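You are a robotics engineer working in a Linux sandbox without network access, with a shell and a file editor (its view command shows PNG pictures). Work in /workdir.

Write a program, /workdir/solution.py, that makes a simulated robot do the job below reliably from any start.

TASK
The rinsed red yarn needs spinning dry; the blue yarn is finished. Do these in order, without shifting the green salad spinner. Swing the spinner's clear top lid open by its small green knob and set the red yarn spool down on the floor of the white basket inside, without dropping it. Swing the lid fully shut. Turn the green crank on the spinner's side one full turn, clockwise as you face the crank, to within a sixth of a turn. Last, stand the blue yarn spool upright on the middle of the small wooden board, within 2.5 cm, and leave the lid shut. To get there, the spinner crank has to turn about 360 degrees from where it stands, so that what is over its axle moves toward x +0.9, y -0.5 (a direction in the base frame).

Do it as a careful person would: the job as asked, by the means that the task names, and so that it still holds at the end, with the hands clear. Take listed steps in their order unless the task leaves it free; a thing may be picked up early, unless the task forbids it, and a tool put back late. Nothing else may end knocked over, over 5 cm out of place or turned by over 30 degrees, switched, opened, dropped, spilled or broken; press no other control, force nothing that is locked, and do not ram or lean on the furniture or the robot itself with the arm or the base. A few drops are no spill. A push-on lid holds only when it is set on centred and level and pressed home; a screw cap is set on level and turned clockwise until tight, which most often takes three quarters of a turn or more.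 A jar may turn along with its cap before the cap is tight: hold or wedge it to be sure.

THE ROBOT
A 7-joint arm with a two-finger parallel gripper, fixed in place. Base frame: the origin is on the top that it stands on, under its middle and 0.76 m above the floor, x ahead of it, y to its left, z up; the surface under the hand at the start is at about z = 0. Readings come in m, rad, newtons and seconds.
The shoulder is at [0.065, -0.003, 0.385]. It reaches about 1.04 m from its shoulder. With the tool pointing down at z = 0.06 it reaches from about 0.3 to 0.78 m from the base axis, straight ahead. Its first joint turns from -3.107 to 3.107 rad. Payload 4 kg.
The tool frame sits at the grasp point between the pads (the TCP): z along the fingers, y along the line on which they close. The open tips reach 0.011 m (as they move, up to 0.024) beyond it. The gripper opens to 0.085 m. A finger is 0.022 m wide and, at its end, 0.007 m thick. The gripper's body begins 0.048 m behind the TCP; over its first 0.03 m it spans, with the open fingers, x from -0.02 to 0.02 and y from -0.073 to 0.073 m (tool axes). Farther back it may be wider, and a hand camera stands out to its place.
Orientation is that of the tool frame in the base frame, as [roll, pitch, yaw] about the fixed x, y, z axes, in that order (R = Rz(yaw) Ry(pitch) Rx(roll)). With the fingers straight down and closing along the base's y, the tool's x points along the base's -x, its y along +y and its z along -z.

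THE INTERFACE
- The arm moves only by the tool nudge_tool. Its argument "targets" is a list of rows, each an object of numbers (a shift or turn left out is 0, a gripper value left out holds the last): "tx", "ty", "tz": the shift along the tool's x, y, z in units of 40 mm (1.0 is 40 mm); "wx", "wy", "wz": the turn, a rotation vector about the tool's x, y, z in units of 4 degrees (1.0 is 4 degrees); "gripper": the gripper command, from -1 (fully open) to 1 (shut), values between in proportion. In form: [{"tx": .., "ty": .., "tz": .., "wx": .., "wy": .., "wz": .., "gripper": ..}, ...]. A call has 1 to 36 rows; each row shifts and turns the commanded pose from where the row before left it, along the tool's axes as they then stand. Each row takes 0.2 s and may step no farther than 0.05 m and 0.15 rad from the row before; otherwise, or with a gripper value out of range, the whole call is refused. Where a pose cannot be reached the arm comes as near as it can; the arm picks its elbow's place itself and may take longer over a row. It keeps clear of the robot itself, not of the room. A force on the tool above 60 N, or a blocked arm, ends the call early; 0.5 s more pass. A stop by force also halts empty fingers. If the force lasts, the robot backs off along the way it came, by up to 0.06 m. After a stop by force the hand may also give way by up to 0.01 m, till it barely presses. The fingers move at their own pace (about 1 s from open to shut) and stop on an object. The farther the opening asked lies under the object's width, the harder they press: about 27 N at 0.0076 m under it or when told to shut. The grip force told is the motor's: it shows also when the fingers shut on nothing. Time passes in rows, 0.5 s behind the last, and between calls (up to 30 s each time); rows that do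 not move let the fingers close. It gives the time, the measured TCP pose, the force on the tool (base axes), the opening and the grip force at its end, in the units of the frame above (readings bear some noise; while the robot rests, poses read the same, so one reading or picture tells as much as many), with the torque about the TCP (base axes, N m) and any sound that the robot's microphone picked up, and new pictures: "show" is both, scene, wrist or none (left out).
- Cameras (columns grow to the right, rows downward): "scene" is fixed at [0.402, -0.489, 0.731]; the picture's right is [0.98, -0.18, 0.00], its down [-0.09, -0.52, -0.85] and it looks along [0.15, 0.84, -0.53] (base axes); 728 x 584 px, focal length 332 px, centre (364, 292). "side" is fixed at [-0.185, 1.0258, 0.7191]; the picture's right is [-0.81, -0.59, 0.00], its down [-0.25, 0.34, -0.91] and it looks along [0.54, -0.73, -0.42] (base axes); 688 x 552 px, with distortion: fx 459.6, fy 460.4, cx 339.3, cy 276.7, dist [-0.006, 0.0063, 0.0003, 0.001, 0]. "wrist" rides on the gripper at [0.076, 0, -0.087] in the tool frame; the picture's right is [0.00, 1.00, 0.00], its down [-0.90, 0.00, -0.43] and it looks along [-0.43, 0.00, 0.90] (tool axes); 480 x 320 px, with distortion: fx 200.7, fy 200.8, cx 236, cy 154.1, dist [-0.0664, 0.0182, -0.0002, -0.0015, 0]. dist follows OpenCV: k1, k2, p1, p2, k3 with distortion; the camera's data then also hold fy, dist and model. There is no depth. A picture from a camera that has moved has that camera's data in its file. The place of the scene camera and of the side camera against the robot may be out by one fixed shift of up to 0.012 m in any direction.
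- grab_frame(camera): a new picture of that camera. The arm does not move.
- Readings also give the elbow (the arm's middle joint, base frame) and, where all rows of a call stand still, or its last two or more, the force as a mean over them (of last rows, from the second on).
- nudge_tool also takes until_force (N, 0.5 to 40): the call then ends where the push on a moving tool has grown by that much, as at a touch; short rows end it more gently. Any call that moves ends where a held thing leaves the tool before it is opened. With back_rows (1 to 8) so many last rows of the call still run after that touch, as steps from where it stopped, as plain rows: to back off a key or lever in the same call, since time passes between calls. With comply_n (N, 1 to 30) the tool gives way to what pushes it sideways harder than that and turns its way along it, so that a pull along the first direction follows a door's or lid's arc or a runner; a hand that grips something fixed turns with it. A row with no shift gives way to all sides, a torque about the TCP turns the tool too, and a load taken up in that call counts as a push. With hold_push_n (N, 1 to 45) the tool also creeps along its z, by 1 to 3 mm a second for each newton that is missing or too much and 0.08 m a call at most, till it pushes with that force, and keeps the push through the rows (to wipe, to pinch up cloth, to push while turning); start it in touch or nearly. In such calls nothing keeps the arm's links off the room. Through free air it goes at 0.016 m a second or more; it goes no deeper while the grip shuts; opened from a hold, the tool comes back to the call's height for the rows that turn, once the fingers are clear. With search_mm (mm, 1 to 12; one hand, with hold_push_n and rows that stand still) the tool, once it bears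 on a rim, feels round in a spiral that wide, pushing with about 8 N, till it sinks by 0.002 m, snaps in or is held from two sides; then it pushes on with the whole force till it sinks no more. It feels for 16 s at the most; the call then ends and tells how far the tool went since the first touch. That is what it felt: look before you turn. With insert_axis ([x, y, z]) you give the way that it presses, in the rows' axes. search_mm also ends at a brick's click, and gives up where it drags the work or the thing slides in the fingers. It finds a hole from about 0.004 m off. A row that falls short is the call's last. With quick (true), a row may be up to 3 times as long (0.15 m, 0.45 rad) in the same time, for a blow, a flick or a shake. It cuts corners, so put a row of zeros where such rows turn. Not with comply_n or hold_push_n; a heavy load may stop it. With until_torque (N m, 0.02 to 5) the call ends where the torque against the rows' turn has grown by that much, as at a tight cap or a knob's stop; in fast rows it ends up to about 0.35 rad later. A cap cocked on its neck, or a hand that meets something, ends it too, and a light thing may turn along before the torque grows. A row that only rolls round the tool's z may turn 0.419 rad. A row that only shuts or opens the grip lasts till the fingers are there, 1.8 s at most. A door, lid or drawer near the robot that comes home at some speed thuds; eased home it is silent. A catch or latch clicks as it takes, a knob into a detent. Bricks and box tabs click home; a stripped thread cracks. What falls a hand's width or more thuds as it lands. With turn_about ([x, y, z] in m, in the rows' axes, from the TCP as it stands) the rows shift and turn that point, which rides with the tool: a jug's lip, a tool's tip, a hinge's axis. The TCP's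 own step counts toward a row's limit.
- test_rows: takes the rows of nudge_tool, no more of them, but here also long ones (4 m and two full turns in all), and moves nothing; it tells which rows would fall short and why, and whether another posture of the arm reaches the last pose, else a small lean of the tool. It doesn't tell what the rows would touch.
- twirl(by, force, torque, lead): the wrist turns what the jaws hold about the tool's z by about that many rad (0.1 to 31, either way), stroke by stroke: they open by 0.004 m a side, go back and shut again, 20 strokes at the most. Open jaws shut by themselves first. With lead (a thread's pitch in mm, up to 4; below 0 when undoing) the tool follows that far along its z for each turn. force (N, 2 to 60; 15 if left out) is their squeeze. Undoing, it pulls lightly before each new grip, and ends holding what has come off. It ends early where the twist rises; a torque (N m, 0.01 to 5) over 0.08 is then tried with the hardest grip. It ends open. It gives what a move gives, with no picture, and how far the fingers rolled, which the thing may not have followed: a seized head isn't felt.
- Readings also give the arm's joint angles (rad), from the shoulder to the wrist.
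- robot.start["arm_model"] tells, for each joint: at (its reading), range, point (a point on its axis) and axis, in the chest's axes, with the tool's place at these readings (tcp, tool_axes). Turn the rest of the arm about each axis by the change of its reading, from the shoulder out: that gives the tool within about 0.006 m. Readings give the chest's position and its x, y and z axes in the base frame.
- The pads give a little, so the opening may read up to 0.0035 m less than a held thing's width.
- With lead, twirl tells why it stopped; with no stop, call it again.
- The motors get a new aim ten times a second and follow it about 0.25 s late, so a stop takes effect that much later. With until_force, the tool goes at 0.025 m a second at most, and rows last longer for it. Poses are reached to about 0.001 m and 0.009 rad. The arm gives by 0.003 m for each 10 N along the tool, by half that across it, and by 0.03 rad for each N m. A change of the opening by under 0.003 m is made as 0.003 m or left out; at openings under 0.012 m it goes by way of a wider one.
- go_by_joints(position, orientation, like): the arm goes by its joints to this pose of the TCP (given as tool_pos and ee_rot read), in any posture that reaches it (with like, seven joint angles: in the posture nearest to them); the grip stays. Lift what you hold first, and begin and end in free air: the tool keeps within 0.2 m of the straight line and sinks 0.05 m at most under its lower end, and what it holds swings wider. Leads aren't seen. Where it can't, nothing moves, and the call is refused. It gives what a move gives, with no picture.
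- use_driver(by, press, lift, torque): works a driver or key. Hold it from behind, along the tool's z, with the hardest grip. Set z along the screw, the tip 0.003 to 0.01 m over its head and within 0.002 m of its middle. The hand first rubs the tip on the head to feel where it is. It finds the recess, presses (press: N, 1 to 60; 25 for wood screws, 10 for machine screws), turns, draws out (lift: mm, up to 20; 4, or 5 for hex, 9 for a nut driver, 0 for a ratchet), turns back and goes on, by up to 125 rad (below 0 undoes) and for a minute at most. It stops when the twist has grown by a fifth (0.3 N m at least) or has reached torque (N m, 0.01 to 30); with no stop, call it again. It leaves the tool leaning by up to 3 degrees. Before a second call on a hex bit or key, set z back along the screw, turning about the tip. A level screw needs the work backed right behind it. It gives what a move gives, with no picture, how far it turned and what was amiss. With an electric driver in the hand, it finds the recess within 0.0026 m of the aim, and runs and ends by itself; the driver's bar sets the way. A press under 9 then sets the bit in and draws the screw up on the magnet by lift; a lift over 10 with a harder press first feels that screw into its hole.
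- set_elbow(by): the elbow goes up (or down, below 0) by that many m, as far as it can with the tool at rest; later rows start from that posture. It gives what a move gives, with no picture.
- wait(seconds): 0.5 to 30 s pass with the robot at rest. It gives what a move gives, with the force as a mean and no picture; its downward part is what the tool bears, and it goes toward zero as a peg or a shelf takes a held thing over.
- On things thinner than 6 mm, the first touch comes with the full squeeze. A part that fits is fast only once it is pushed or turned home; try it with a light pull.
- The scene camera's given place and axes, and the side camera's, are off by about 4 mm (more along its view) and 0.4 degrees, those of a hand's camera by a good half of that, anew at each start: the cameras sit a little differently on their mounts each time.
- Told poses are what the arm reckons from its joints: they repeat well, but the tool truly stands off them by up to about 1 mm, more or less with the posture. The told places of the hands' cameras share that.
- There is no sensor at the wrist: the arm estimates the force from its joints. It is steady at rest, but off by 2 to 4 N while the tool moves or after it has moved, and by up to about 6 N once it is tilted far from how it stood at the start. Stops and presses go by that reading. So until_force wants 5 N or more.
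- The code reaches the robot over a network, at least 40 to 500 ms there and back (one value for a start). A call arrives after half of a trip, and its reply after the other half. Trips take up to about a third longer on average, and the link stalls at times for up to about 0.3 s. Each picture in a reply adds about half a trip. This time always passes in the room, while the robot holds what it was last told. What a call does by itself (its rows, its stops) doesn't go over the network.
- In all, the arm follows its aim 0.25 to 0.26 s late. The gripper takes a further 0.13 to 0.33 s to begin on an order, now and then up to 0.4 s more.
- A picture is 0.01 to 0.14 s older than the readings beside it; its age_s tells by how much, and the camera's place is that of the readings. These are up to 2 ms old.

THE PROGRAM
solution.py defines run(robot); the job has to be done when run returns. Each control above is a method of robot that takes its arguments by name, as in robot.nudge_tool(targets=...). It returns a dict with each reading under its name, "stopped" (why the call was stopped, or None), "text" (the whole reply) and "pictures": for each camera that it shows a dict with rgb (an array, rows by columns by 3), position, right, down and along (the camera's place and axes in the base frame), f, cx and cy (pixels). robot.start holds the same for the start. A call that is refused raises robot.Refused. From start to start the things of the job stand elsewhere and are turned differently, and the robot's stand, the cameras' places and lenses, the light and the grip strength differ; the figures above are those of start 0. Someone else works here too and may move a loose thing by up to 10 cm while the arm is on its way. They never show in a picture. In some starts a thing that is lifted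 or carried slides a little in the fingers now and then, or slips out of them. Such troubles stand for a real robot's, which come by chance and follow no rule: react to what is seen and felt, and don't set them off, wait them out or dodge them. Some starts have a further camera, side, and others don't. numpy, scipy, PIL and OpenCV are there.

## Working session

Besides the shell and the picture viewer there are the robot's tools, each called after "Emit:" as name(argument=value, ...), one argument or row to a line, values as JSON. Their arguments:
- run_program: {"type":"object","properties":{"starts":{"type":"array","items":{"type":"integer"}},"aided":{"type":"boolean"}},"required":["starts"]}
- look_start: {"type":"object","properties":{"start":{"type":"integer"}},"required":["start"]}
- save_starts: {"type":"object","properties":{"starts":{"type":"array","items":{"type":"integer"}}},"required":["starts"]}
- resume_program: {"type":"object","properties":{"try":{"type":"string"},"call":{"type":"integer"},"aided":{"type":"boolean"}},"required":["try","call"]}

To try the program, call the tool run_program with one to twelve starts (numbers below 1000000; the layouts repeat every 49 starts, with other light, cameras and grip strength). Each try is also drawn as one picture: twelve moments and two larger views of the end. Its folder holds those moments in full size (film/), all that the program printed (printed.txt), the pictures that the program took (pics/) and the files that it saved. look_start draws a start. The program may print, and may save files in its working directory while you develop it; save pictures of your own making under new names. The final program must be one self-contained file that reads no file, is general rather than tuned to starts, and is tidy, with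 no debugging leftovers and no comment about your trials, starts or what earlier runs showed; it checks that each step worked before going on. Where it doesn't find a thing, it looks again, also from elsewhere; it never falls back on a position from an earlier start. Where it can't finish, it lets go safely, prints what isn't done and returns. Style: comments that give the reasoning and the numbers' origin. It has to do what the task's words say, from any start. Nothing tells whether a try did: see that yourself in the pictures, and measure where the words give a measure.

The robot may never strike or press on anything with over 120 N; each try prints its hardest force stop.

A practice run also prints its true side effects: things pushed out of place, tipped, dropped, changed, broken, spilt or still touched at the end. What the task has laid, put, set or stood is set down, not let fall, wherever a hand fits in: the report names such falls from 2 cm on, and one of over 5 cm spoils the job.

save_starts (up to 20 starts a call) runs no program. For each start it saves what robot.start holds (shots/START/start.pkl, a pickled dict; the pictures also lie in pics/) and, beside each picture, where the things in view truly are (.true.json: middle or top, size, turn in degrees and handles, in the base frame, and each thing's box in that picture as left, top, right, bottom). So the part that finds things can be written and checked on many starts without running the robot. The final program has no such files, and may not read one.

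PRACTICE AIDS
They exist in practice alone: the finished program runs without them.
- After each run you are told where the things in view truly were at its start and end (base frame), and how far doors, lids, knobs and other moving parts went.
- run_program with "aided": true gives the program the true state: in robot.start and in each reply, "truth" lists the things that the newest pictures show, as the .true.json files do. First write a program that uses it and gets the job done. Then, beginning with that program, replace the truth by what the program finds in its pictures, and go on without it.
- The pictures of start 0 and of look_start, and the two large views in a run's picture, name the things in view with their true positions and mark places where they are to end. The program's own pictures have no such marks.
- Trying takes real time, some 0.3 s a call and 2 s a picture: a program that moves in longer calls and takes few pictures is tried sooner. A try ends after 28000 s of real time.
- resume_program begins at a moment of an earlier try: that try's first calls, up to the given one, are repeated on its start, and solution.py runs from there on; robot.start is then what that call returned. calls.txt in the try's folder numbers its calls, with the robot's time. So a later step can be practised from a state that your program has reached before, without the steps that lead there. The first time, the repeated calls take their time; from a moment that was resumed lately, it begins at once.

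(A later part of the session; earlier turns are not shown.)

```bash
cd /workdir && cat src/p6_find.py src/p7_job.py
```

```text
Sighting = namedtuple("Sighting", "pose lid crank errors met due close")
# Points of an outline lie 3 pixels apart; fewer than so many may meet an edge by chance.
FEW = 15


def confirmed(sighting):
    """Whether enough of the outlines has met an edge.

    Hinge and gear are often seen through the basket or against the bowl, and a spool's foot is a
    sliver, so these are not asked for.  Yarn is soft-edged and may glare.
    """
    met, due = sighting.met, sighting.due
    shares = {"bowl": 0.45, "knob": 0.5, "handle": 0.5, "board": 0.6, "top": 0.4, "yarn": 0.3}
    asked = [part for part in met if part in shares]
    return (all(met[part] >= shares[part] * due[part] - 3 for part in asked)
            and sum(met[part] for part in asked) >= max(FEW, 0.55 * sum(due[p] for p in asked)))


def correct(views, errors):
    """Puts each view's camera off its told pose by that camera's shift and rotation vector."""
    for view in views:
        view.pose = view.told @ twist(errors[view.camera])


class Eyes:
    """Keeps the world's things where the pictures show them."""

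    # How far a guess may be off: by shifts and turns in the thing's axes, and at lid and crank.
    UNKNOWN = np.array([0.03, 0.03, 0.03, 0, 0, 0.1, 0, 0.04])
    FLAT = np.array([0.005, 0.005, 0, 0, 0, 0.03, 0.02, 0.04])
    UPRIGHT = np.array([0.005, 0.005, 0, 0, 0, 0, 0, 0])
    LYING = np.array([0, 0.005, 0.005, 0.1, 0, 0, 0, 0])
    IN_HAND = np.array([0.005, 0.005, 0.005, 0.1, 0.1, 0, 0, 0])
    # How far the cameras sit off their told poses, by the robot's description.
    WRIST_OFF, FIXED_OFF = np.repeat([0.0025, 0.25 * DEG], 3), np.repeat([0.01, 0.4 * DEG], 3)
    # The spinner calibrates the fixed cameras only near itself; elsewhere they may be 3 px off.
    FIXED_AIM = np.array([0, 0, 0, 0.3, 0.3, 0]) * DEG
    # That error is shared by all their points of a loose thing, so eight of those count as one.
    FIXED_WEIGHT = 8 ** -0.5

    def __init__(self, world, hand):
        self.world, self.hand = world, hand
        pictures = hand.robot.start["pictures"]
        self.errors = {camera: np.zeros(6) for camera in pictures}
        self.mount = np.linalg.inv(hand.pose) @ camera_pose(pictures["wrist"])

    def views(self, pictures):
        spheres = self.world.arm.spheres(self.hand.q, self.hand.opening)
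        return [View(camera, picture, spheres) for camera, picture in pictures.items()]

    def look(self, *cameras):
        return self.views(self.hand.pictures(*(cameras or self.errors)))

    def fit(self, name, views, guess, spread, calibrating=False):
        """Moves a thing and the cameras until the thing's outlines lie on the edges.

        The guess is its pose with the angles of lid and crank.  The sighting also tells for each
        part how many points of the outline have met an edge, of how many that should be in sight,
        and how many of all these the wrist camera has given.
        """
        world, (pose, lid, crank) = self.world, guess
        others = [part for other, at in world.things.items() if other != name
                  for part in shape(other, at, world.lid, world.crank).values()]
        wrist, fixed = ((self.WRIST_OFF, self.FIXED_OFF) if calibrating
                        else (np.zeros(6), self.FIXED_AIM * (name != "spinner")))
        spread = np.concatenate([spread] + [wrist if c == "wrist" else fixed for c in self.errors])
        first = np.concatenate([np.zeros(8), *self.errors.values()])
        likeliest, scales = first * (not calibrating), np.diag(spread)[:, spread > 0]
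        trust = [1 if name == "spinner" or view.camera == "wrist" else self.FIXED_WEIGHT
                 for view in views]

        def state(x):
            x = likeliest + scales @ x
            errors = dict(zip(self.errors, x[8:].reshape(-1, 6)))
            correct(views, errors)
            return pose @ twist(x[:6]), lid + x[6], crank + x[7], errors

        def misses(x):
            parts = shape(name, *state(x)[:3]).values()
            return [[(view.project(weights @ corners) * normals).sum(1) - at
                     for (_, corners), (weights, normals, at, _) in zip(parts, found)]
                    for view, found in zip(views, edges)]

        def residuals(x):
            # Edges are good to about half a pixel; Cauchy's loss lets go of those of other things.
            scaled = [np.concatenate(view) / 0.5 for view in misses(x)]
            return np.concatenate([x] + [weight * np.sign(miss) * np.sqrt(np.log1p(miss ** 2))
                                         for weight, miss in zip(trust, scaled)])

        x = np.linalg.pinv(scales) @ (first - likeliest)
        # A loose thing last seen from afar may be 0.02 off, which is 20 pixels from close by.
        spinner, farthest = (pose, ()) if name == "spinner" else (world.spinner, (20,))
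        for reach in (*farthest, 8, 4, 2.5, 2.5):
            parts = shape(name, *state(x)[:3])
            edges = [view.edges([*parts.values(), *others], len(parts), reach, spinner, lid)
                     for view in views]
            x = least_squares(residuals, x, max_nfev=12).x
        met = np.array([[(abs(miss) < 1.5).sum() for miss in view] for view in misses(x)])
        due = np.sum([[part[3] for part in found] for found in edges], 0)
        return Sighting(*state(x), dict(zip(parts, met.sum(0))), dict(zip(parts, due)),
                        met[[view.camera == "wrist" for view in views]].sum())

    def search(self, name, views, middle, radius):
        """The likeliest pose of a thing at rest within the radius, from its colours alone."""
        world = self.world
        correct(views, self.errors)

        def pose(x, y, z, yaw, tipped):
            if "spinner" in world.things:
                return world.resting(name, x, y, yaw, tipped > 0)
            return shift(np.stack([x, y, z], -1)) @ turn(Z, yaw)

        def contrast(columns, *wanted):
            parts = shape(name, pose(*columns)[:, 0], world.lid, world.crank)
            return np.array([[view.contrast(*parts[part]) for view in views]
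                             for part in wanted or parts])

        def together(*columns):
            # The logarithm asks for each part, so that a flange alone does not make a spool.
            wanted = ("bowl", "wall") if name == "spinner" else ()
            return -np.log(0.2 + contrast(columns, *wanted).sum(1)).sum(0)

        def sharply(*columns):
            return -(contrast(columns, "bowl", "hinge", "knob", "handle") ** 2).sum((0, 1))

        # Until the spinner is found, the table may be at any height at which the arm can work.
        heights = (world.table,) * 2 if "spinner" in world.things else (-0.4, 0.5)
        low = np.array([*middle[:2] - radius, heights[0], -np.pi, -1])
        high = np.array([*middle[:2] + radius, heights[1], np.pi, 1 if "spool" in name else -1])
        choice, _ = search(together, low, high, int(40000 * radius), (0.3, 0.3, 0.3, 3, 0))
        if name == "spinner":
            # Bowl and wall give the place to within 0.06; the small parts then give the turn.
            slack = np.array([0.06, 0.06, 0.06, 7, 0])
            choice, _ = search(sharply, np.maximum(low, choice - slack),
                               np.minimum(high, choice + slack), 20000)
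        return pose(*choice[:, None])[0]

    def angles(self, views):
        """The likeliest angles of lid and crank; one that is hidden stays as it is believed."""
        world, steps = self.world, np.linspace(-1, 1, 181)
        lid, crank = (0.5 + steps / 2) * 95 * DEG, world.crank + steps * np.pi
        parts = shape("spinner", world.spinner, lid, crank)

        def likeliest(part, angles, believed):
            score = sum(view.contrast(*parts[part]) ** 2 for view in views)
            return angles[(score - 0.1 * abs(angles - believed)).argmax()]

        return likeliest("knob", lid, world.lid), likeliest("handle", crank, world.crank)

    def guesses(self, name, views):
        world = self.world
        if name in world.things:
            pose = world.settled(name, world.things[name])
            yield pose, world.lid, world.crank
            if name == "spinner":
                yield pose, *self.angles(views)
            yield self.search(name, views, origin(pose), 0.2), world.lid, world.crank
        yield self.search(name, views, np.zeros(3), 1.1), world.lid, world.crank

    def accept(self, name, sighting):
        if confirmed(sighting):
            self.world.things[name] = sighting.pose
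            self.world.lid, self.world.crank = sighting.lid, sighting.crank
        return confirmed(sighting)

    def find(self, name, views, slack=0):
        """Brings a thing's pose up to date; tells whether the views confirm it.

        Unless the wrist camera has seen it, a change by less than slack is taken for noise.
        """
        for number, guess in enumerate(self.guesses(name, views)):
            lying = guess[0][2, 2] < 0.5
            spread = self.FLAT if "spool" not in name else self.LYING if lying else self.UPRIGHT
            sighting = self.fit(name, views, guess, spread)
            as_before = number == 0 and name in self.world.things
            if as_before and sighting.close < FEW and near(guess[0], sighting.pose, slack, 0.1):
                sighting = sighting._replace(pose=guess[0])
            # The spools differ only by their yarn, so one at a new place has to show some of it.
            doubtful = "spool" in name and not as_before and sighting.met["yarn"] < FEW / 2
            if not doubtful and self.accept(name, sighting):
                return True
            if as_before and sum(sighting.due.values()) < FEW:
                break                   # its place is out of sight, so nothing says it has moved
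        return False

    def calibrate(self, views):
        """Fits the spinner and, by it, how the cameras really sit; tells whether that worked."""
        world = self.world
        pose = (world.spinner if "spinner" in world.things
                else self.search("spinner", views, np.zeros(3), 1.1))
        sighting = self.fit("spinner", views, (pose, 0, world.crank), self.UNKNOWN, True)
        if confirmed(sighting):
            self.errors = sighting.errors
        return self.accept("spinner", sighting)
# -------------------------------------------------------------------------------------- the job

# The task allows 60 degrees; from close by the pictures give the crank's angle to within 2.
CRANK_LEEWAY = 57
# The force reading wanders by up to 4 N; three times as much is surely a touch.
TOUCH = 12


class Job:
    """The steps.  Each starts from what the pictures show, so that it can be tried again."""

    def __init__(self, robot):
        self.hand, self.world = Hand(robot), World(Arm(robot.start))
        self.eyes = Eyes(self.world, self.hand)
        self.loose = ["board", "red spool", "blue spool"]       # what to keep an eye on
        self.carried = self.taken_from = None                   # a spool's name, and its old place
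        self.fallen = set()                                     # spools that have slipped out
        self.home = self.crank_end = None

    @property
    def plan(self):
        return Planner(self.world, self.hand.q)

    def travel(self, pose, q):
        route = self.world.route(self.hand.q, q, self.hand.opening)
        self.moved(self.hand.go(self.world.arm, route, pose))

    def moved(self, arrived):
        """Checks a motion: that a carried spool is still there, and that the arm got through."""
        if self.carried and not self.hand.holds(2 * SPOOL_RADIUS, 0.008):
            self.fallen.add(self.carried)
            raise Setback(f"the {self.release()} has slipped out of the fingers")
        need(arrived, f"the arm stopped short ({self.hand.reply['stopped'] or 'out of reach'})")

    def release(self):
        name = self.carried
        self.world.things[name] = self.hand.pose @ self.world.held
        self.carried = self.world.held = None
        self.hand.grip(FULL_OPENING)
        return name

    def approach(self, make_plan, landmark):
        """Goes to where a plan begins and looks from there; if things have moved, plans anew."""
        for _ in range(4):
            plan = make_plan()
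            self.travel(plan.way()[0], plan.q)
            layout = self.world.layout()
            if not self.see(landmark):
                self.inspect(landmark)
                if not self.world.differs(layout):
                    self.travel(plan.way()[0], plan.q)
            way = plan.way()
            if near(self.hand.pose, way[0], 0.015, 0.12) and not self.world.differs(layout):
                return way, plan.outcome
        raise Setback("things do not stay in their places")

    # Looking.

    def see(self, wanted):
        """Updates all things from new pictures; tells whether the one wanted is confirmed."""
        views, world = self.eyes.look(), self.world
        if self.carried:
            guess = self.hand.pose @ world.held, world.lid, world.crank
            sighting = self.eyes.fit(self.carried, views, guess, Eyes.IN_HAND)
            if confirmed(sighting):
                world.held = np.linalg.inv(self.hand.pose) @ sighting.pose
            world.things[self.carried] = self.hand.pose @ world.held    # it hides what is behind
        # The fixed cameras are calibrated by the spinner; other things they place only to 0.02.
        seen = [name for name in ["spinner", *self.loose] if name != self.carried
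                and self.eyes.find(name, views, 0 if name == "spinner" else 0.02)]
        world.things.pop(self.carried, None)
        return wanted in seen

    def viewpoints(self, name, distance, count):
        """Takes the wrist camera to so many different views of a thing, pausing at each."""
        # The spinner's height shows only from well aside; yarn glares when seen from above, but
        # the basket's rim hides a spool's middle from 50 degrees on.
        lift, slant = (LID_TOP, 50 * DEG) if name == "spinner" else (0, 40 * DEG)
        target, earlier = origin(self.world.things[name]) + lift * Z, []
        for _ in range(count):
            pose, q = self.plan.look(self.eyes.mount, target, distance, slant, earlier)
            self.travel(pose, q)
            earlier.append(pose)
            yield

    def lookouts(self):
        """Takes the wrist camera high over the middle and both sides of the table."""
        if "spinner" not in self.world.things:
            rise = max(0, 0.62 - origin(self.hand.pose)[2])
            self.moved(self.hand.follow([above(self.hand.pose, rise)], 0.02))
        for azimuth in (0, 0.8, -0.8):
            q = np.array([azimuth, 0, 0, 0.9, 0, 1.7, 0])
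            self.travel(self.world.arm.pose(q), q)
            yield

    def inspect(self, name):
        """Finds a thing from close by: where it was last, else from all over the table."""
        def close_by():
            return name in self.world.things and any(
                self.see(name) for _ in self.viewpoints(name, 0.3, 2))

        around = self.viewpoints("spinner", 0.5, 2)
        need(close_by() or any(self.see(name) and close_by()
                               for _ in itertools.chain(self.lookouts(), around)),
             f"the {name} is nowhere to be seen")

    def check(self, name):
        """Makes sure of where a thing is: from here if it shows, else from close by."""
        if not self.see(name):
            self.inspect(name)

    def survey(self):
        """Finds the things, and calibrates the cameras by the spinner, seen from four sides."""
        eyes, views = self.eyes, self.eyes.look()
        self.world.things.pop("spinner", None)
        if not eyes.calibrate(views):
            need(any(eyes.calibrate(views := views + eyes.look("wrist")) for _ in self.lookouts()),
                 "the spinner is nowhere to be seen")
        for name in self.loose:
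            eyes.find(name, views)
        for _ in self.viewpoints("spinner", 0.3, 4):
            views += eyes.look()
            need(eyes.calibrate(views), "the views of the spinner do not agree")
        self.home, self.crank_end = self.world.spinner, self.world.crank + 360 * DEG
        for name in self.loose:
            if not eyes.find(name, views):
                self.inspect(name)

    # Lid and crank.

    def swing(self, lever, make_plan):
        """One stroke: grips the lever, swings it and withdraws."""
        hand = self.hand
        hand.grip(lever.passing)
        way, goal = self.approach(make_plan, "spinner")
        try:
            self.moved(hand.follow(way[:2], 0.01, until_force=TOUCH))
            hand.grip(lever.width - 0.008)
            need(hand.holds(lever.width), f"the fingers have missed the {lever.name}")
            # The last step is taken slowly, to ease the lid home.
            self.moved(hand.follow(way[2:-1], 0.015, way[1])
                       and hand.follow(way[-1:], 0.0012, way[-2]))
            setattr(self.world, lever.moves, goal)
        finally:
            hand.grip(lever.passing)
            hand.follow([back(hand.pose, PART_BACK)], 0.015)

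    def swing_lid(self, opening_it):
        def there():
            return self.world.lid > LID_STAYS if opening_it else self.world.lid < 3 * DEG

        if not there():
            self.swing(KNOB, lambda: self.plan.lid(opening_it))
        self.check("spinner")
        need(there(), f"the lid stands at {self.world.lid / DEG:.0f} degrees")

    def turn_crank(self):
        def next_stroke():
            # The hand never moves the spinner this far, so someone else has given it a new place.
            if not near(self.home, self.world.spinner, 0.03, 0.25):
                self.home = self.world.spinner
            return self.plan.crank(self.home, self.crank_end)

        def left():
            return (self.crank_end - self.world.crank) / DEG

        for _ in range(30):
            if left() < 10:
                break
            try:
                self.swing(HANDLE, next_stroke)
            except NoRoom:
                if left() > CRANK_LEEWAY:
                    raise
                break
        self.check("spinner")
        need(abs(left()) < CRANK_LEEWAY, f"the crank has {left():.0f} degrees to go")

    # Spools.

    def pick(self, name, stand):
        hand, world = self.hand, self.world
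        hand.grip(FULL_OPENING)
        way, held = self.approach(lambda: self.plan.pick(name, stand()), name)
        if hand.follow(way, 0.01, until_force=TOUCH):
            hand.grip(0)
        if not hand.holds(2 * SPOOL_RADIUS, 0.008):
            hand.grip(FULL_OPENING)
            hand.follow([back(hand.pose, SPOOL_BACK)], 0.015)
            raise Setback(f"the fingers have missed the {name}")
        upright = world.settled(name, shift(origin(world.things.pop(name))))
        self.carried, self.taken_from, world.held = name, origin(upright) - SPOOL_HALF * Z, held
        self.fallen.discard(name)
        self.moved(hand.follow([above(way[-1], 0.08)], 0.012))

    def put(self, stand, landmark):
        """Sets the carried spool down, after a look at the stand and at how the spool hangs."""
        hand = self.hand
        (top, hover, pose), _ = self.approach(lambda: self.plan.put(self.carried, stand), landmark)
        if not hand.follow([top, hover], 0.01, until_force=TOUCH):
            self.moved(hand.follow([top], 0.01))
            raise Setback("something is in the way of the spool")
        # The lightest stop may come from the reading's noise, so an early one is tested once more.
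        for force in (7, 10):
            hand.follow([above(pose, -0.012)], 0.002, until_force=force)
            self.moved(True)
            if origin(hand.pose)[2] < origin(pose)[2] + 0.004:
                break
        self.release()
        self.moved(hand.follow([back(hand.pose, SPOOL_BACK)], 0.015))

    def put_back(self):
        if self.carried:
            self.put(lambda: Stand(self.taken_from, 0.02, 0.08), "spinner")

    def deliver(self, stand, landmark):
        try:
            self.put(stand, landmark)
        except NoRoom:
            self.put_back()             # so that the next attempt can take a new hold
            raise

    def off_stand(self, name, stand):
        """How far a spool's middle is from where it belongs, sideways and in height."""
        miss = origin(self.world.things[name]) - stand.point - SPOOL_HALF * Z
        return norm(miss[:2]), abs(miss[2])

    def fetch(self, name, stand, in_place):
        """Picks a spool up, unless it has been set in its place."""
        if not self.carried:
            self.inspect(name)
            if not in_place():
                self.pick(name, stand)
            elif name in self.fallen:
                # It has fallen into place; where the hand can't get at it there, the job goes on.
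                with contextlib.suppress(NoRoom):
                    self.pick(name, stand)

    def load_red(self):
        def basket():
            need(self.world.lid > LID_STAYS, "the lid has not stayed open")
            return Stand(origin(self.world.spinner) + BASKET_FLOOR * Z, 0.025, 0.15)

        def inside():
            aside, height = self.off_stand("red spool", basket())
            return aside < BASKET_RADIUS and height < 0.03

        if self.world.lid < LID_STAYS:
            self.put_back()
            self.swing_lid(True)
        self.fetch("red spool", basket, inside)
        if self.carried:
            self.deliver(basket, "spinner")
            self.check("red spool")
        need(inside(), "the red spool is not in the basket")
        self.loose.remove("red spool")

    def stand_blue(self):
        def board():
            return Stand(origin(self.world.things["board"]) + BOARD_TOP * Z, 0, 0.08)

        def standing():
            # The task allows 0.025, which leaves 0.01 for the pictures' error.
            aside, height = self.off_stand("blue spool", board())
            return aside < 0.015 and height < 0.007

        # Once the spool hangs over the board, it hides most of it from the wrist camera.
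        self.inspect("board")
        self.fetch("blue spool", board, standing)
        if self.carried:
            self.deliver(board, "board")
            self.inspect("blue spool")
        need(standing(), "the blue spool does not stand on the middle of the board")

    def let_go(self):
        """Stands a carried spool back where it was taken; failing that, lowers it where it is."""
        try:
            self.put_back()
        except Setback:
            if self.carried:
                self.hand.follow([above(self.hand.pose, -0.6)], 0.005, until_force=TOUCH)
                self.release()
                self.hand.follow([back(self.hand.pose, SPOOL_BACK)], 0.015)


def run(robot):
    job = Job(robot)
    steps = [("find the things", job.survey),
             ("open the lid", lambda: job.swing_lid(True)),
             ("set the red spool into the basket", job.load_red),
             ("shut the lid", lambda: job.swing_lid(False)),
             ("turn the crank", job.turn_crank),
             ("stand the blue spool on the board", job.stand_blue)]
    for number, (what, step) in enumerate(steps):
        for _ in range(5):
            try:
                step()
                break
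            except (Setback, robot.Refused) as why:
                print(f"Trying to {what}: {why}.")
        else:
            job.let_go()
            print("Not done: " + "; ".join(what for what, _ in steps[number:]) + ".")
            return
    for name in job.fallen:
        print(f"Not done: the {name} fell into its place and could not be set down by hand.")
    if not job.fallen:
        print("All done.")
```

Emit:
run_program(
  starts=[9900,10050,10300,10450,10600,10750,10900,11150,11300,11600,11850,12150],
)

```text
start 9900: the program ran to its end; ended at 434 s after 212 calls; force stops 0; side effects: none; picture: runs/034_start9900/film.png
truly, at the start (base frame, m): spinner lid middle [0.463, 0.33, 0.246], turned to -0.0 degrees (shut 0.0, open 95.0); yarn spool middle [0.751, 0.036, 0.045], turned 35.0 degrees; spinner basket top [0.461, 0.328, 0.119], turned 126.0 degrees; spinner crank middle [0.358, 0.469, 0.045], turned to -0.0 degrees (shut 0.0, open 360.0); yarn spool middle [0.365, -0.078, 0.045], turned 34.0 degrees; breakfast board middle [0.653, -0.274, 0.006], turned 62.0 degrees
truly, at the end (base frame, m): spinner lid middle [0.464, 0.33, 0.246], turned to -0.0 degrees (shut 0.0, open 95.0); yarn spool middle [0.462, 0.329, 0.164], turned 172.0 degrees; spinner basket top [0.461, 0.328, 0.119], turned 123.0 degrees; spinner crank middle [0.357, 0.468, 0.045], turned to 359.5 degrees (shut 0.0, open 360.0); yarn spool middle [0.649, -0.276, 0.057], turned -103.0 degrees; breakfast board middle [0.653, -0.274, 0.006], turned 62.0 degrees
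truly, parts that move: spinner lid turns from 0 (shut) to 95 (open) degrees: -0 at the start, -0 to 92.3 on the way, -0 at the end; spinner crank turns from 0 (shut) to 360 (open) degrees: -0 at the start, -0.3 to 359.8 on the way, 359.5 at the end; spinner basket turns from 0 (shut) to 360 (open) degrees: -0 at the start, -0.2 to 2156.7 on the way, 2156.7 at the end; spinner basket turns from 0 (shut) to 360 (open) degrees: -0 at the start, -0.2 to 0.5 on the way, -0.2 at the end; spinner basket turns from 0 (shut) to 360 (open) degrees: -0.2 at the start, -1.7 to 717.4 on the way, 717.2 at the end; spinner basket turns from 0 (shut) to 360 (open) degrees: 1436.6 at the start, 1436.6 to 2158.5 on the way, 2156.7 at the end
All done.

start 10050: the program ran to its end; ended at 440 s after 204 calls; force stops 0; side effects: none; picture: runs/034_start10050/film.png
truly, at the start (base frame, m): spinner lid middle [0.493, 0.268, 0.246], turned to -0.0 degrees (shut 0.0, open 95.0); yarn spool middle [0.745, 0.134, 0.045], turned -81.0 degrees; spinner basket top [0.494, 0.265, 0.119], turned -161.0 degrees; spinner crank middle [0.329, 0.209, 0.045], turned to -0.0 degrees (shut 0.0, open 360.0); yarn spool middle [0.515, -0.119, 0.045], turned -141.0 degrees; breakfast board middle [0.824, -0.101, 0.006], turned -28.0 degrees
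truly, at the end (base frame, m): spinner lid middle [0.495, 0.267, 0.246], turned to -0.0 degrees (shut 0.0, open 95.0); yarn spool middle [0.498, 0.255, 0.164], turned 118.0 degrees; spinner crank middle [0.331, 0.208, 0.045], turned to 357.7 degrees (shut 0.0, open 360.0); yarn spool middle [0.826, -0.101, 0.057], turned 139.0 degrees; breakfast board middle [0.824, -0.101, 0.006], turned -28.0 degrees
truly, parts that move: spinner lid turns from 0 (shut) to 95 (open) degrees: -0 at the start, -0 to 92.8 on the way, -0 at the end; spinner crank turns from 0 (shut) to 360 (open) degrees: -0 at the start, -0 to 357.7 on the way, 357.7 at the end; spinner basket turns from 0 (shut) to 360 (open) degrees: -0 at the start, -0 to -0 on the way, -0 at the end; spinner basket turns from 0 (shut) to 360 (open) degrees: 0 at the start, 0 to 0 on the way, 0 at the end; spinner basket turns from 0 (shut) to 360 (open) degrees: 0 at the start, 0 to 2146.2 on the way, 2146.2 at the end; spinner basket turns from 0 (shut) to 360 (open) degrees: 0 at the start, 0 to 1053 on the way, 1053 at the end; spinner basket turns from 0 (shut) to 360 (open) degrees: 1438.8 at the start, 1438.8 to 2146.2 on the way, 2146.2 at the end
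All done.

start 10300: the program ran to its end; ended at 455 s after 219 calls; force stops 0; side effects: none; picture: runs/034_start10300/film.png
truly, at the start (base frame, m): spinner lid middle [0.61, -0.051, 0.246], turned to -0.0 degrees (shut 0.0, open 95.0); yarn spool middle [0.697, -0.315, 0.045], turned -85.0 degrees; spinner basket top [0.611, -0.048, 0.119], turned -24.0 degrees; spinner crank middle [0.771, -0.118, 0.045], turned to -0.0 degrees (shut 0.0, open 360.0); yarn spool middle [0.371, -0.372, 0.045], turned -53.0 degrees; breakfast board middle [0.591, -0.518, 0.006], turned -94.0 degrees
truly, at the end (base frame, m): spinner lid middle [0.609, -0.05, 0.246], turned to -0.0 degrees (shut 0.0, open 95.0); yarn spool middle [0.608, -0.046, 0.164], turned -40.0 degrees; spinner basket top [0.61, -0.048, 0.119], turned -89.0 degrees; spinner crank middle [0.773, -0.11, 0.045], turned to 349.1 degrees (shut 0.0, open 360.0); yarn spool middle [0.595, -0.519, 0.057], turned -161.0 degrees; breakfast board middle [0.591, -0.518, 0.006], turned -93.0 degrees
truly, parts that move: spinner lid turns from 0 (shut) to 95 (open) degrees: -0 at the start, -0 to 92.7 on the way, -0 at the end; spinner crank turns from 0 (shut) to 360 (open) degrees: -0 at the start, -0 to 349.1 on the way, 349.1 at the end; spinner basket turns from 0 (shut) to 360 (open) degrees: -0 at the start, -0 to 1109.6 on the way, 1109.6 at the end; spinner basket turns from 0 (shut) to 360 (open) degrees: 0 at the start, 0 to 0 on the way, -0 at the end; spinner basket turns from 0 (shut) to 360 (open) degrees: 0 at the start, 0 to 2094.7 on the way, 2094.6 at the end; spinner basket turns from 0 (shut) to 360 (open) degrees: -0 at the start, -0 to -0 on the way, -0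 at the end; spinner basket turns from 0 (shut) to 360 (open) degrees: 230.7 at the start, 230.3 to 230.7 on the way, 230.3 at the end; spinner basket turns from 0 (shut) to 360 (open) degrees: 2094.6 at the start, 2094.6 to 2094.6 on the way, 2094.6 at the end
All done.

start 10450: the program ran to its end; ended at 426 s after 206 calls; force stops 0; side effects: none; picture: runs/034_start10450/film.png
truly, at the start (base frame, m): spinner lid middle [0.672, 0.175, 0.246], turned to -0.0 degrees (shut 0.0, open 95.0); yarn spool middle [0.612, -0.082, 0.045], turned 161.0 degrees; spinner basket top [0.67, 0.174, 0.119], turned 131.0 degrees; spinner crank middle [0.555, 0.305, 0.045], turned to -0.0 degrees (shut 0.0, open 360.0); yarn spool middle [0.392, 0.067, 0.045], turned 48.0 degrees; breakfast board middle [0.364, -0.407, 0.006], turned -43.0 degrees
truly, at the end (base frame, m): spinner lid middle [0.675, 0.174, 0.246], turned to -0.0 degrees (shut 0.0, open 95.0); yarn spool middle [0.677, 0.166, 0.164], turned 29.0 degrees; spinner crank middle [0.563, 0.308, 0.045], turned to 362.9 degrees (shut 0.0, open 360.0); yarn spool middle [0.367, -0.409, 0.057], turned 22.0 degrees; breakfast board middle [0.364, -0.407, 0.006], turned -43.0 degrees
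truly, parts that move: spinner lid turns from 0 (shut) to 95 (open) degrees: -0 at the start, -0 to 91.8 on the way, -0 at the end; spinner crank turns from 0 (shut) to 360 (open) degrees: -0 at the start, -0.9 to 362.9 on the way, 362.9 at the end; spinner basket turns from 0 (shut) to 360 (open) degrees: -0 at the start, -5.6 to 2177.5 on the way, 2177.5 at the end; spinner basket turns from 0 (shut) to 360 (open) degrees: -0 at the start, -0 to -0 on the way, -0 at the end; spinner basket turns from 0 (shut) to 360 (open) degrees: -0 at the start, -0 to -0 on the way, -0 at the end; spinner basket turns from 0 (shut) to 360 (open) degrees: -0 at the start, -0.2 to -0 on the way, -0.2 at the end; spinner basket turns from 0 (shut) to 360 (open) degrees: -0.3 at the start, -0.3 to -0.3 on the way, -0.3 at the end; spinner basket turns from 0 (shut) to 360 (open) degrees: 712.6 at the start, 712.4 to 712.6 on the way, 712.4 at the end
All done.

start 10600: the program ran to its end; ended at 443 s after 216 calls; force stops 0; side effects: none; picture: runs/034_start10600/film.png
truly, at the start (base frame, m): spinner lid middle [0.53, 0.163, 0.246], turned to -0.0 degrees (shut 0.0, open 95.0); yarn spool middle [0.815, 0.195, 0.045], turned 60.0 degrees; spinner basket top [0.528, 0.161, 0.119], turned 131.0 degrees; spinner crank middle [0.412, 0.292, 0.045], turned to -0.0 degrees (shut 0.0, open 360.0); yarn spool middle [0.794, -0.131, 0.045], turned 60.0 degrees; breakfast board middle [0.891, 0.035, 0.006], turned 42.0 degrees
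truly, at the end (base frame, m): spinner lid middle [0.53, 0.163, 0.246], turned to -0.0 degrees (shut 0.0, open 95.0); yarn spool middle [0.532, 0.142, 0.164], turned -8.0 degrees; spinner basket top [0.528, 0.161, 0.119], turned 132.0 degrees; spinner crank middle [0.414, 0.293, 0.045], turned to 360.3 degrees (shut 0.0, open 360.0); yarn spool middle [0.891, 0.036, 0.057], turned 122.0 degrees; breakfast board middle [0.891, 0.035, 0.006], turned 42.0 degrees; spinner basket middle [0.528, 0.161, 0.146], turned to 2161.6 degrees (shut 0.0, open 360.0); salad spinner middle [0.524, 0.161, 0.125], turned 131.0 degrees
truly, parts that move: spinner lid turns from 0 (shut) to 95 (open) degrees: -0 at the start, -0 to 91.9 on the way, -0 at the end; spinner crank turns from 0 (shut) to 360 (open) degrees: -0 at the start, -0.3 to 360.3 on the way, 360.3 at the end; spinner basket turns from 0 (shut) to 360 (open) degrees: -0 at the start, -0 to 2161.6 on the way, 2161.6 at the end; spinner basket turns from 0 (shut) to 360 (open) degrees: 0 at the start, -1.8 to 344.4 on the way, 340.6 at the end; spinner basket turns from 0 (shut) to 360 (open) degrees: 678.3 at the start, 678.3 to 702.5 on the way, 701.2 at the end; spinner basket turns from 0 (shut) to 360 (open) degrees: 1035 at the start, 1035 to 1059.6 on the way, 1059.6 at the end; spinner basket turns from 0 (shut) to 360 (open) degrees: 1059.1 at the start, 1059.1 to 2161.6 on the way, 2161.6 at the end; spinner basket turns from 0 (shut) to 360 (open) degrees: 1407.5 at the start, 1407.5 to 1435.8 on the way, 1435.8 at the end
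All done.

start 10750: the program ran to its end; ended at 372 s after 200 calls; force stops 0; side effects: none; picture: runs/034_start10750/film.png
truly, at the start (base frame, m): spinner lid middle [0.482, 0.013, 0.246], turned to -0.0 degrees (shut 0.0, open 95.0); yarn spool middle [0.44, 0.43, 0.045], turned 129.0 degrees; spinner basket top [0.482, 0.016, 0.119], turned -11.0 degrees; spinner crank middle [0.653, -0.018, 0.045], turned to -0.0 degrees (shut 0.0, open 360.0); yarn spool middle [0.731, 0.191, 0.045], turned 14.0 degrees; breakfast board middle [0.558, 0.513, 0.006], turned -134.0 degrees
truly, at the end (base frame, m): spinner lid middle [0.481, 0.01, 0.246], turned to -0.0 degrees (shut 0.0, open 95.0); yarn spool middle [0.483, 0.012, 0.164], turned -16.0 degrees; spinner basket top [0.481, 0.013, 0.119], turned -6.0 degrees; spinner crank middle [0.652, -0.023, 0.045], turned to 360.9 degrees (shut 0.0, open 360.0); yarn spool middle [0.56, 0.516, 0.057], turned 18.0 degrees; breakfast board middle [0.558, 0.513, 0.006], turned -134.0 degrees
truly, parts that move: spinner lid turns from 0 (shut) to 95 (open) degrees: -0 at the start, -0 to 92.6 on the way, -0 at the end; spinner crank turns from 0 (shut) to 360 (open) degrees: -0 at the start, -0 to 360.9 on the way, 360.9 at the end; spinner basket turns from 0 (shut) to 360 (open) degrees: -0 at the start, -0 to -0 on the way, -0 at the end; spinner basket turns from 0 (shut) to 360 (open) degrees: 0 at the start, 0 to 0 on the way, 0 at the end; spinner basket turns from 0 (shut) to 360 (open) degrees: 0 at the start, 0 to 0.4 on the way, 0.4 at the end; spinner basket turns from 0 (shut) to 360 (open) degrees: 0.4 at the start, 0.4 to 2165.5 on the way, 2165.5 at the end; spinner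 basket turns from 0 (shut) to 360 (open) degrees: 0.4 at the start, 0.3 to 0.4 on the way, 0.3 at the end; spinner basket turns from 0 (shut) to 360 (open) degrees: 334.6 at the start, 334.6 to 356.9 on the way, 356.9 at the end
All done.

start 10900: the program ran to its end; ended at 378 s after 195 calls; force stops 0; side effects: none; picture: runs/034_start10900/film.png
truly, at the start (base frame, m): spinner lid middle [0.438, 0.101, 0.246], turned to -0.0 degrees (shut 0.0, open 95.0); yarn spool middle [0.503, 0.491, 0.045], turned -91.0 degrees; spinner basket top [0.436, 0.104, 0.119], turned 30.0 degrees; spinner crank middle [0.588, 0.19, 0.045], turned to -0.0 degrees (shut 0.0, open 360.0); yarn spool middle [0.782, 0.28, 0.045], turned 72.0 degrees; breakfast board middle [0.631, 0.6, 0.006], turned 103.0 degrees
truly, at the end (base frame, m): spinner lid middle [0.436, 0.101, 0.246], turned to -0.0 degrees (shut 0.0, open 95.0); yarn spool middle [0.429, 0.107, 0.164], turned 3.0 degrees; spinner basket top [0.434, 0.104, 0.119], turned 16.0 degrees; spinner crank middle [0.585, 0.192, 0.045], turned to 357.8 degrees (shut 0.0, open 360.0); yarn spool middle [0.631, 0.602, 0.057], turned 124.0 degrees; breakfast board middle [0.631, 0.6, 0.006], turned 103.0 degrees
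truly, parts that move: spinner lid turns from 0 (shut) to 95 (open) degrees: -0 at the start, -0 to 92.3 on the way, -0 at the end; spinner crank turns from 0 (shut) to 360 (open) degrees: -0 at the start, -0 to 357.8 on the way, 357.8 at the end; spinner basket turns from 0 (shut) to 360 (open) degrees: -0 at the start, -0 to 1066.6 on the way, 1063.6 at the end; spinner basket turns from 0 (shut) to 360 (open) degrees: -0 at the start, -0 to 1435.1 on the way, 1434.4 at the end; spinner basket turns from 0 (shut) to 360 (open) degrees: 354.2 at the start, 354.2 to 682.9 on the way, 682.9 at the end; spinner basket turns from 0 (shut) to 360 (open) degrees: 703.7 at the start, 701.5 to 1066.6 on the way, 1066.6 at the end; spinner basket turns from 0 (shut) to 360 (open) degrees: 1772 at the start, 1772 to 2146.7 on the way, 2146.5 at the end
All done.

start 11150: the program ran to its end; ended at 417 s after 203 calls; force stops 0; side effects: none; picture: runs/034_start11150/film.png
truly, at the start (base frame, m): spinner lid middle [0.409, 0.154, 0.246], turned to -0.0 degrees (shut 0.0, open 95.0); yarn spool middle [0.638, 0.253, 0.045], turned 126.0 degrees; spinner basket top [0.406, 0.154, 0.119], turned 95.0 degrees; spinner crank middle [0.391, 0.328, 0.045], turned to -0.0 degrees (shut 0.0, open 360.0); yarn spool middle [0.715, -0.126, 0.045], turned -18.0 degrees; breakfast board middle [0.8, 0.174, 0.006], turned 124.0 degrees; spinner basket middle [0.406, 0.154, 0.146], turned to -0.0 degrees (shut 0.0, open 360.0)
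truly, at the end (base frame, m): spinner lid middle [0.411, 0.155, 0.246], turned to -0.0 degrees (shut 0.0, open 95.0); yarn spool middle [0.398, 0.168, 0.164], turned -177.0 degrees; spinner crank middle [0.393, 0.328, 0.045], turned to 360.0 degrees (shut 0.0, open 360.0); yarn spool middle [0.802, 0.176, 0.057], turned -11.0 degrees; breakfast board middle [0.8, 0.174, 0.006], turned 124.0 degrees; spinner basket middle [0.408, 0.155, 0.146], turned to 2160.0 degrees (shut 0.0, open 360.0); salad spinner middle [0.405, 0.157, 0.125], turned 95.0 degrees
truly, parts that move: spinner lid turns from 0 (shut) to 95 (open) degrees: -0 at the start, -0 to 93.2 on the way, -0 at the end; spinner crank turns from 0 (shut) to 360 (open) degrees: -0 at the start, -0.2 to 360 on the way, 360 at the end; spinner basket turns from 0 (shut) to 360 (open) degrees: -0 at the start, -1.3 to -0 on the way, -1.3 at the end; spinner basket turns from 0 (shut) to 360 (open) degrees: -0 at the start, -1.3 to 2160 on the way, 2160 at the end; spinner basket turns from 0 (shut) to 360 (open) degrees: -1.3 at the start, -1.3 to 349.1 on the way, 349 at the end; spinner basket turns from 0 (shut) to 360 (open) degrees: -1.3 at the start, -1.3 to 0.6 on the way, 0.6 at the end; spinner basket turns from 0 (shut) to 360 (open) degrees: 682.4 at the start, 682.4 to 1794.1 on the way, 1794.1 at the end; spinner basket turns from 0 (shut) to 360 (open) degrees: 707.5 at the start, 707 to 1062.7 on the way, 1062.7 at the end
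All done.

start 11300: the program ran to its end; ended at 379 s after 198 calls; force stops 0; side effects: none; picture: runs/034_start11300/film.png
truly, at the start (base frame, m): spinner lid middle [0.413, 0.122, 0.246], turned to -0.0 degrees (shut 0.0, open 95.0); yarn spool middle [0.494, 0.447, 0.045], turned -14.0 degrees; spinner basket top [0.412, 0.124, 0.119], turned 37.0 degrees; spinner crank middle [0.551, 0.23, 0.045], turned to -0.0 degrees (shut 0.0, open 360.0); yarn spool middle [0.762, 0.348, 0.045], turned 63.0 degrees; breakfast board middle [0.508, 0.631, 0.006], turned -47.0 degrees
truly, at the end (base frame, m): spinner lid middle [0.413, 0.124, 0.246], turned to -0.0 degrees (shut 0.0, open 95.0); yarn spool middle [0.407, 0.129, 0.164], turned 139.0 degrees; spinner crank middle [0.551, 0.231, 0.045], turned to 361.3 degrees (shut 0.0, open 360.0); yarn spool middle [0.509, 0.632, 0.057], turned 121.0 degrees; breakfast board middle [0.508, 0.631, 0.006], turned -47.0 degrees
truly, parts that move: spinner lid turns from 0 (shut) to 95 (open) degrees: -0 at the start, -0 to 92.4 on the way, -0 at the end; spinner crank turns from 0 (shut) to 360 (open) degrees: -0 at the start, -0.3 to 361.3 on the way, 361.3 at the end; spinner basket turns from 0 (shut) to 360 (open) degrees: -0 at the start, -0 to -0 on the way, -0 at the end; spinner basket turns from 0 (shut) to 360 (open) degrees: 0 at the start, 0 to 0 on the way, 0 at the end; spinner basket turns from 0 (shut) to 360 (open) degrees: 0 at the start, 0 to 0 on the way, 0 at the end; spinner basket turns from 0 (shut) to 360 (open) degrees: 0 at the start, -0.1 to 1442.2 on the way, 1442.2 at the end; spinner basket turns from 0 (shut) to 360 (open) degrees: -0.1 at the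 start, -0.1 to 2167.9 on the way, 2167.9 at the end; spinner basket turns from 0 (shut) to 360 (open) degrees: -0.1 at the start, -1.6 to 353.3 on the way, 353.3 at the end
All done.

start 11600: the program ran to its end; ended at 386 s after 207 calls; force stops 0; side effects: none; picture: runs/034_start11600/film.png
truly, at the start (base frame, m): spinner lid middle [0.287, 0.231, 0.246], turned to -0.0 degrees (shut 0.0, open 95.0); yarn spool middle [0.613, 0.149, 0.045], turned -59.0 degrees; spinner basket top [0.284, 0.23, 0.119], turned 111.0 degrees; spinner crank middle [0.221, 0.393, 0.045], turned to -0.0 degrees (shut 0.0, open 360.0); yarn spool middle [0.429, -0.064, 0.045], turned -53.0 degrees; breakfast board middle [0.767, 0.171, 0.006], turned -143.0 degrees; spinner basket middle [0.284, 0.23, 0.146], turned to -0.0 degrees (shut 0.0, open 360.0)
truly, at the end (base frame, m): spinner lid middle [0.286, 0.235, 0.246], turned to -0.0 degrees (shut 0.0, open 95.0); yarn spool middle [0.284, 0.235, 0.164], turned 29.0 degrees; spinner basket top [0.283, 0.234, 0.119], turned 127.0 degrees; spinner crank middle [0.223, 0.397, 0.045], turned to 362.6 degrees (shut 0.0, open 360.0); yarn spool middle [0.769, 0.172, 0.057], turned -139.0 degrees; breakfast board middle [0.767, 0.171, 0.006], turned -143.0 degrees
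truly, parts that move: spinner lid turns from 0 (shut) to 95 (open) degrees: -0 at the start, -0 to 92.1 on the way, -0 at the end; spinner crank turns from 0 (shut) to 360 (open) degrees: -0 at the start, -0.1 to 362.7 on the way, 362.6 at the end; spinner basket turns from 0 (shut) to 360 (open) degrees: -0 at the start, -0 to -0 on the way, -0 at the end; spinner basket turns from 0 (shut) to 360 (open) degrees: 0 at the start, 0 to 0 on the way, 0 at the end; spinner basket turns from 0 (shut) to 360 (open) degrees: 0 at the start, -0.6 to 0 on the way, -0.6 at the end; spinner basket turns from 0 (shut) to 360 (open) degrees: -0.6 at the start, -0.6 to -0.6 on the way, -0.6 at the end; spinner basket turns from 0 (shut) to 360 (open) degrees: 0.9 at the start, 0.9 to 0.9 on the way, 0.9 at the end; spinner basket turns from 0 (shut) to 360 (open) degrees: 329.2 at the start, 329.2 to 329.2 on the way, 329.2 at the end
All done.

start 11850: the program ran to its end; ended at 400 s after 209 calls; force stops 0; side effects: none; picture: runs/034_start11850/film.png
truly, at the start (base frame, m): spinner lid middle [0.435, -0.026, 0.246], turned to -0.0 degrees (shut 0.0, open 95.0); yarn spool middle [0.788, 0.044, 0.045], turned -44.0 degrees; spinner basket top [0.432, -0.028, 0.119], turned 117.0 degrees; spinner crank middle [0.352, 0.127, 0.045], turned to -0.0 degrees (shut 0.0, open 360.0); yarn spool middle [0.643, -0.302, 0.045], turned 98.0 degrees; breakfast board middle [0.751, -0.13, 0.006], turned -135.0 degrees
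truly, at the end (base frame, m): spinner lid middle [0.435, -0.025, 0.246], turned to -0.0 degrees (shut 0.0, open 95.0); yarn spool middle [0.426, -0.043, 0.164], turned -132.0 degrees; spinner crank middle [0.351, 0.128, 0.045], turned to 359.4 degrees (shut 0.0, open 360.0); yarn spool middle [0.754, -0.129, 0.057], turned 122.0 degrees; breakfast board middle [0.751, -0.13, 0.006], turned -135.0 degrees; spinner basket middle [0.432, -0.027, 0.146], turned to 2156.5 degrees (shut 0.0, open 360.0); salad spinner middle [0.429, -0.026, 0.125], turned 117.0 degrees
truly, parts that move: spinner lid turns from 0 (shut) to 95 (open) degrees: -0 at the start, -0 to 92.8 on the way, -0 at the end; spinner crank turns from 0 (shut) to 360 (open) degrees: -0 at the start, -0.2 to 359.4 on the way, 359.4 at the end; spinner basket turns from 0 (shut) to 360 (open) degrees: -0 at the start, -0 to -0 on the way, 0 at the end; spinner basket turns from 0 (shut) to 360 (open) degrees: -0 at the start, -1.1 to 2156.5 on the way, 2156.5 at the end; spinner basket turns from 0 (shut) to 360 (open) degrees: -0 at the start, -1.1 to -0 on the way, -1.1 at the end; spinner basket turns from 0 (shut) to 360 (open) degrees: -1.1 at the start, -1.1 to -1.1 on the way, -1.1 at the end; spinner basket turns from 0 (shut) to 360 (open) degrees: 1428.7 at the start, 1428.7 to 1804.4 on the way, 1804.4 at the end
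All done.

start 12150: the program ran to its end; ended at 412 s after 205 calls; force stops 0; side effects: none; picture: runs/034_start12150/film.png
truly, at the start (base frame, m): spinner lid middle [0.482, 0.342, 0.246], turned to -0.0 degrees (shut 0.0, open 95.0); yarn spool middle [0.609, 0.081, 0.045], turned -156.0 degrees; spinner basket top [0.48, 0.34, 0.119], turned 124.0 degrees; spinner crank middle [0.383, 0.485, 0.045], turned to -0.0 degrees (shut 0.0, open 360.0); yarn spool middle [0.425, 0.029, 0.045], turned -139.0 degrees; breakfast board middle [0.696, -0.163, 0.006], turned 87.0 degrees
truly, at the end (base frame, m): spinner lid middle [0.48, 0.34, 0.246], turned to -0.0 degrees (shut 0.0, open 95.0); yarn spool middle [0.477, 0.339, 0.164], turned -117.0 degrees; spinner crank middle [0.379, 0.483, 0.045], turned to 359.9 degrees (shut 0.0, open 360.0); yarn spool middle [0.694, -0.165, 0.057], turned 90.0 degrees; breakfast board middle [0.696, -0.163, 0.006], turned 87.0 degrees
truly, parts that move: spinner lid turns from 0 (shut) to 95 (open) degrees: -0 at the start, -0 to 92.1 on the way, -0 at the end; spinner crank turns from 0 (shut) to 360 (open) degrees: -0 at the start, -0 to 360.3 on the way, 359.9 at the end; spinner basket turns from 0 (shut) to 360 (open) degrees: -0 at the start, -0 to -0 on the way, 0 at the end; spinner basket turns from 0 (shut) to 360 (open) degrees: 0 at the start, 0 to 0.1 on the way, 0.1 at the end; spinner basket turns from 0 (shut) to 360 (open) degrees: 0.2 at the start, 0.2 to 1058.6 on the way, 1058.6 at the end; spinner basket turns from 0 (shut) to 360 (open) degrees: 0.2 at the start, -0.1 to 2161.6 on the way, 2159.3 at the end; spinner basket turns from 0 (shut) to 360 (open) degrees: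 1410.1 at the start, 1410.1 to 1434.8 on the way, 1434.8 at the end
All done.
```

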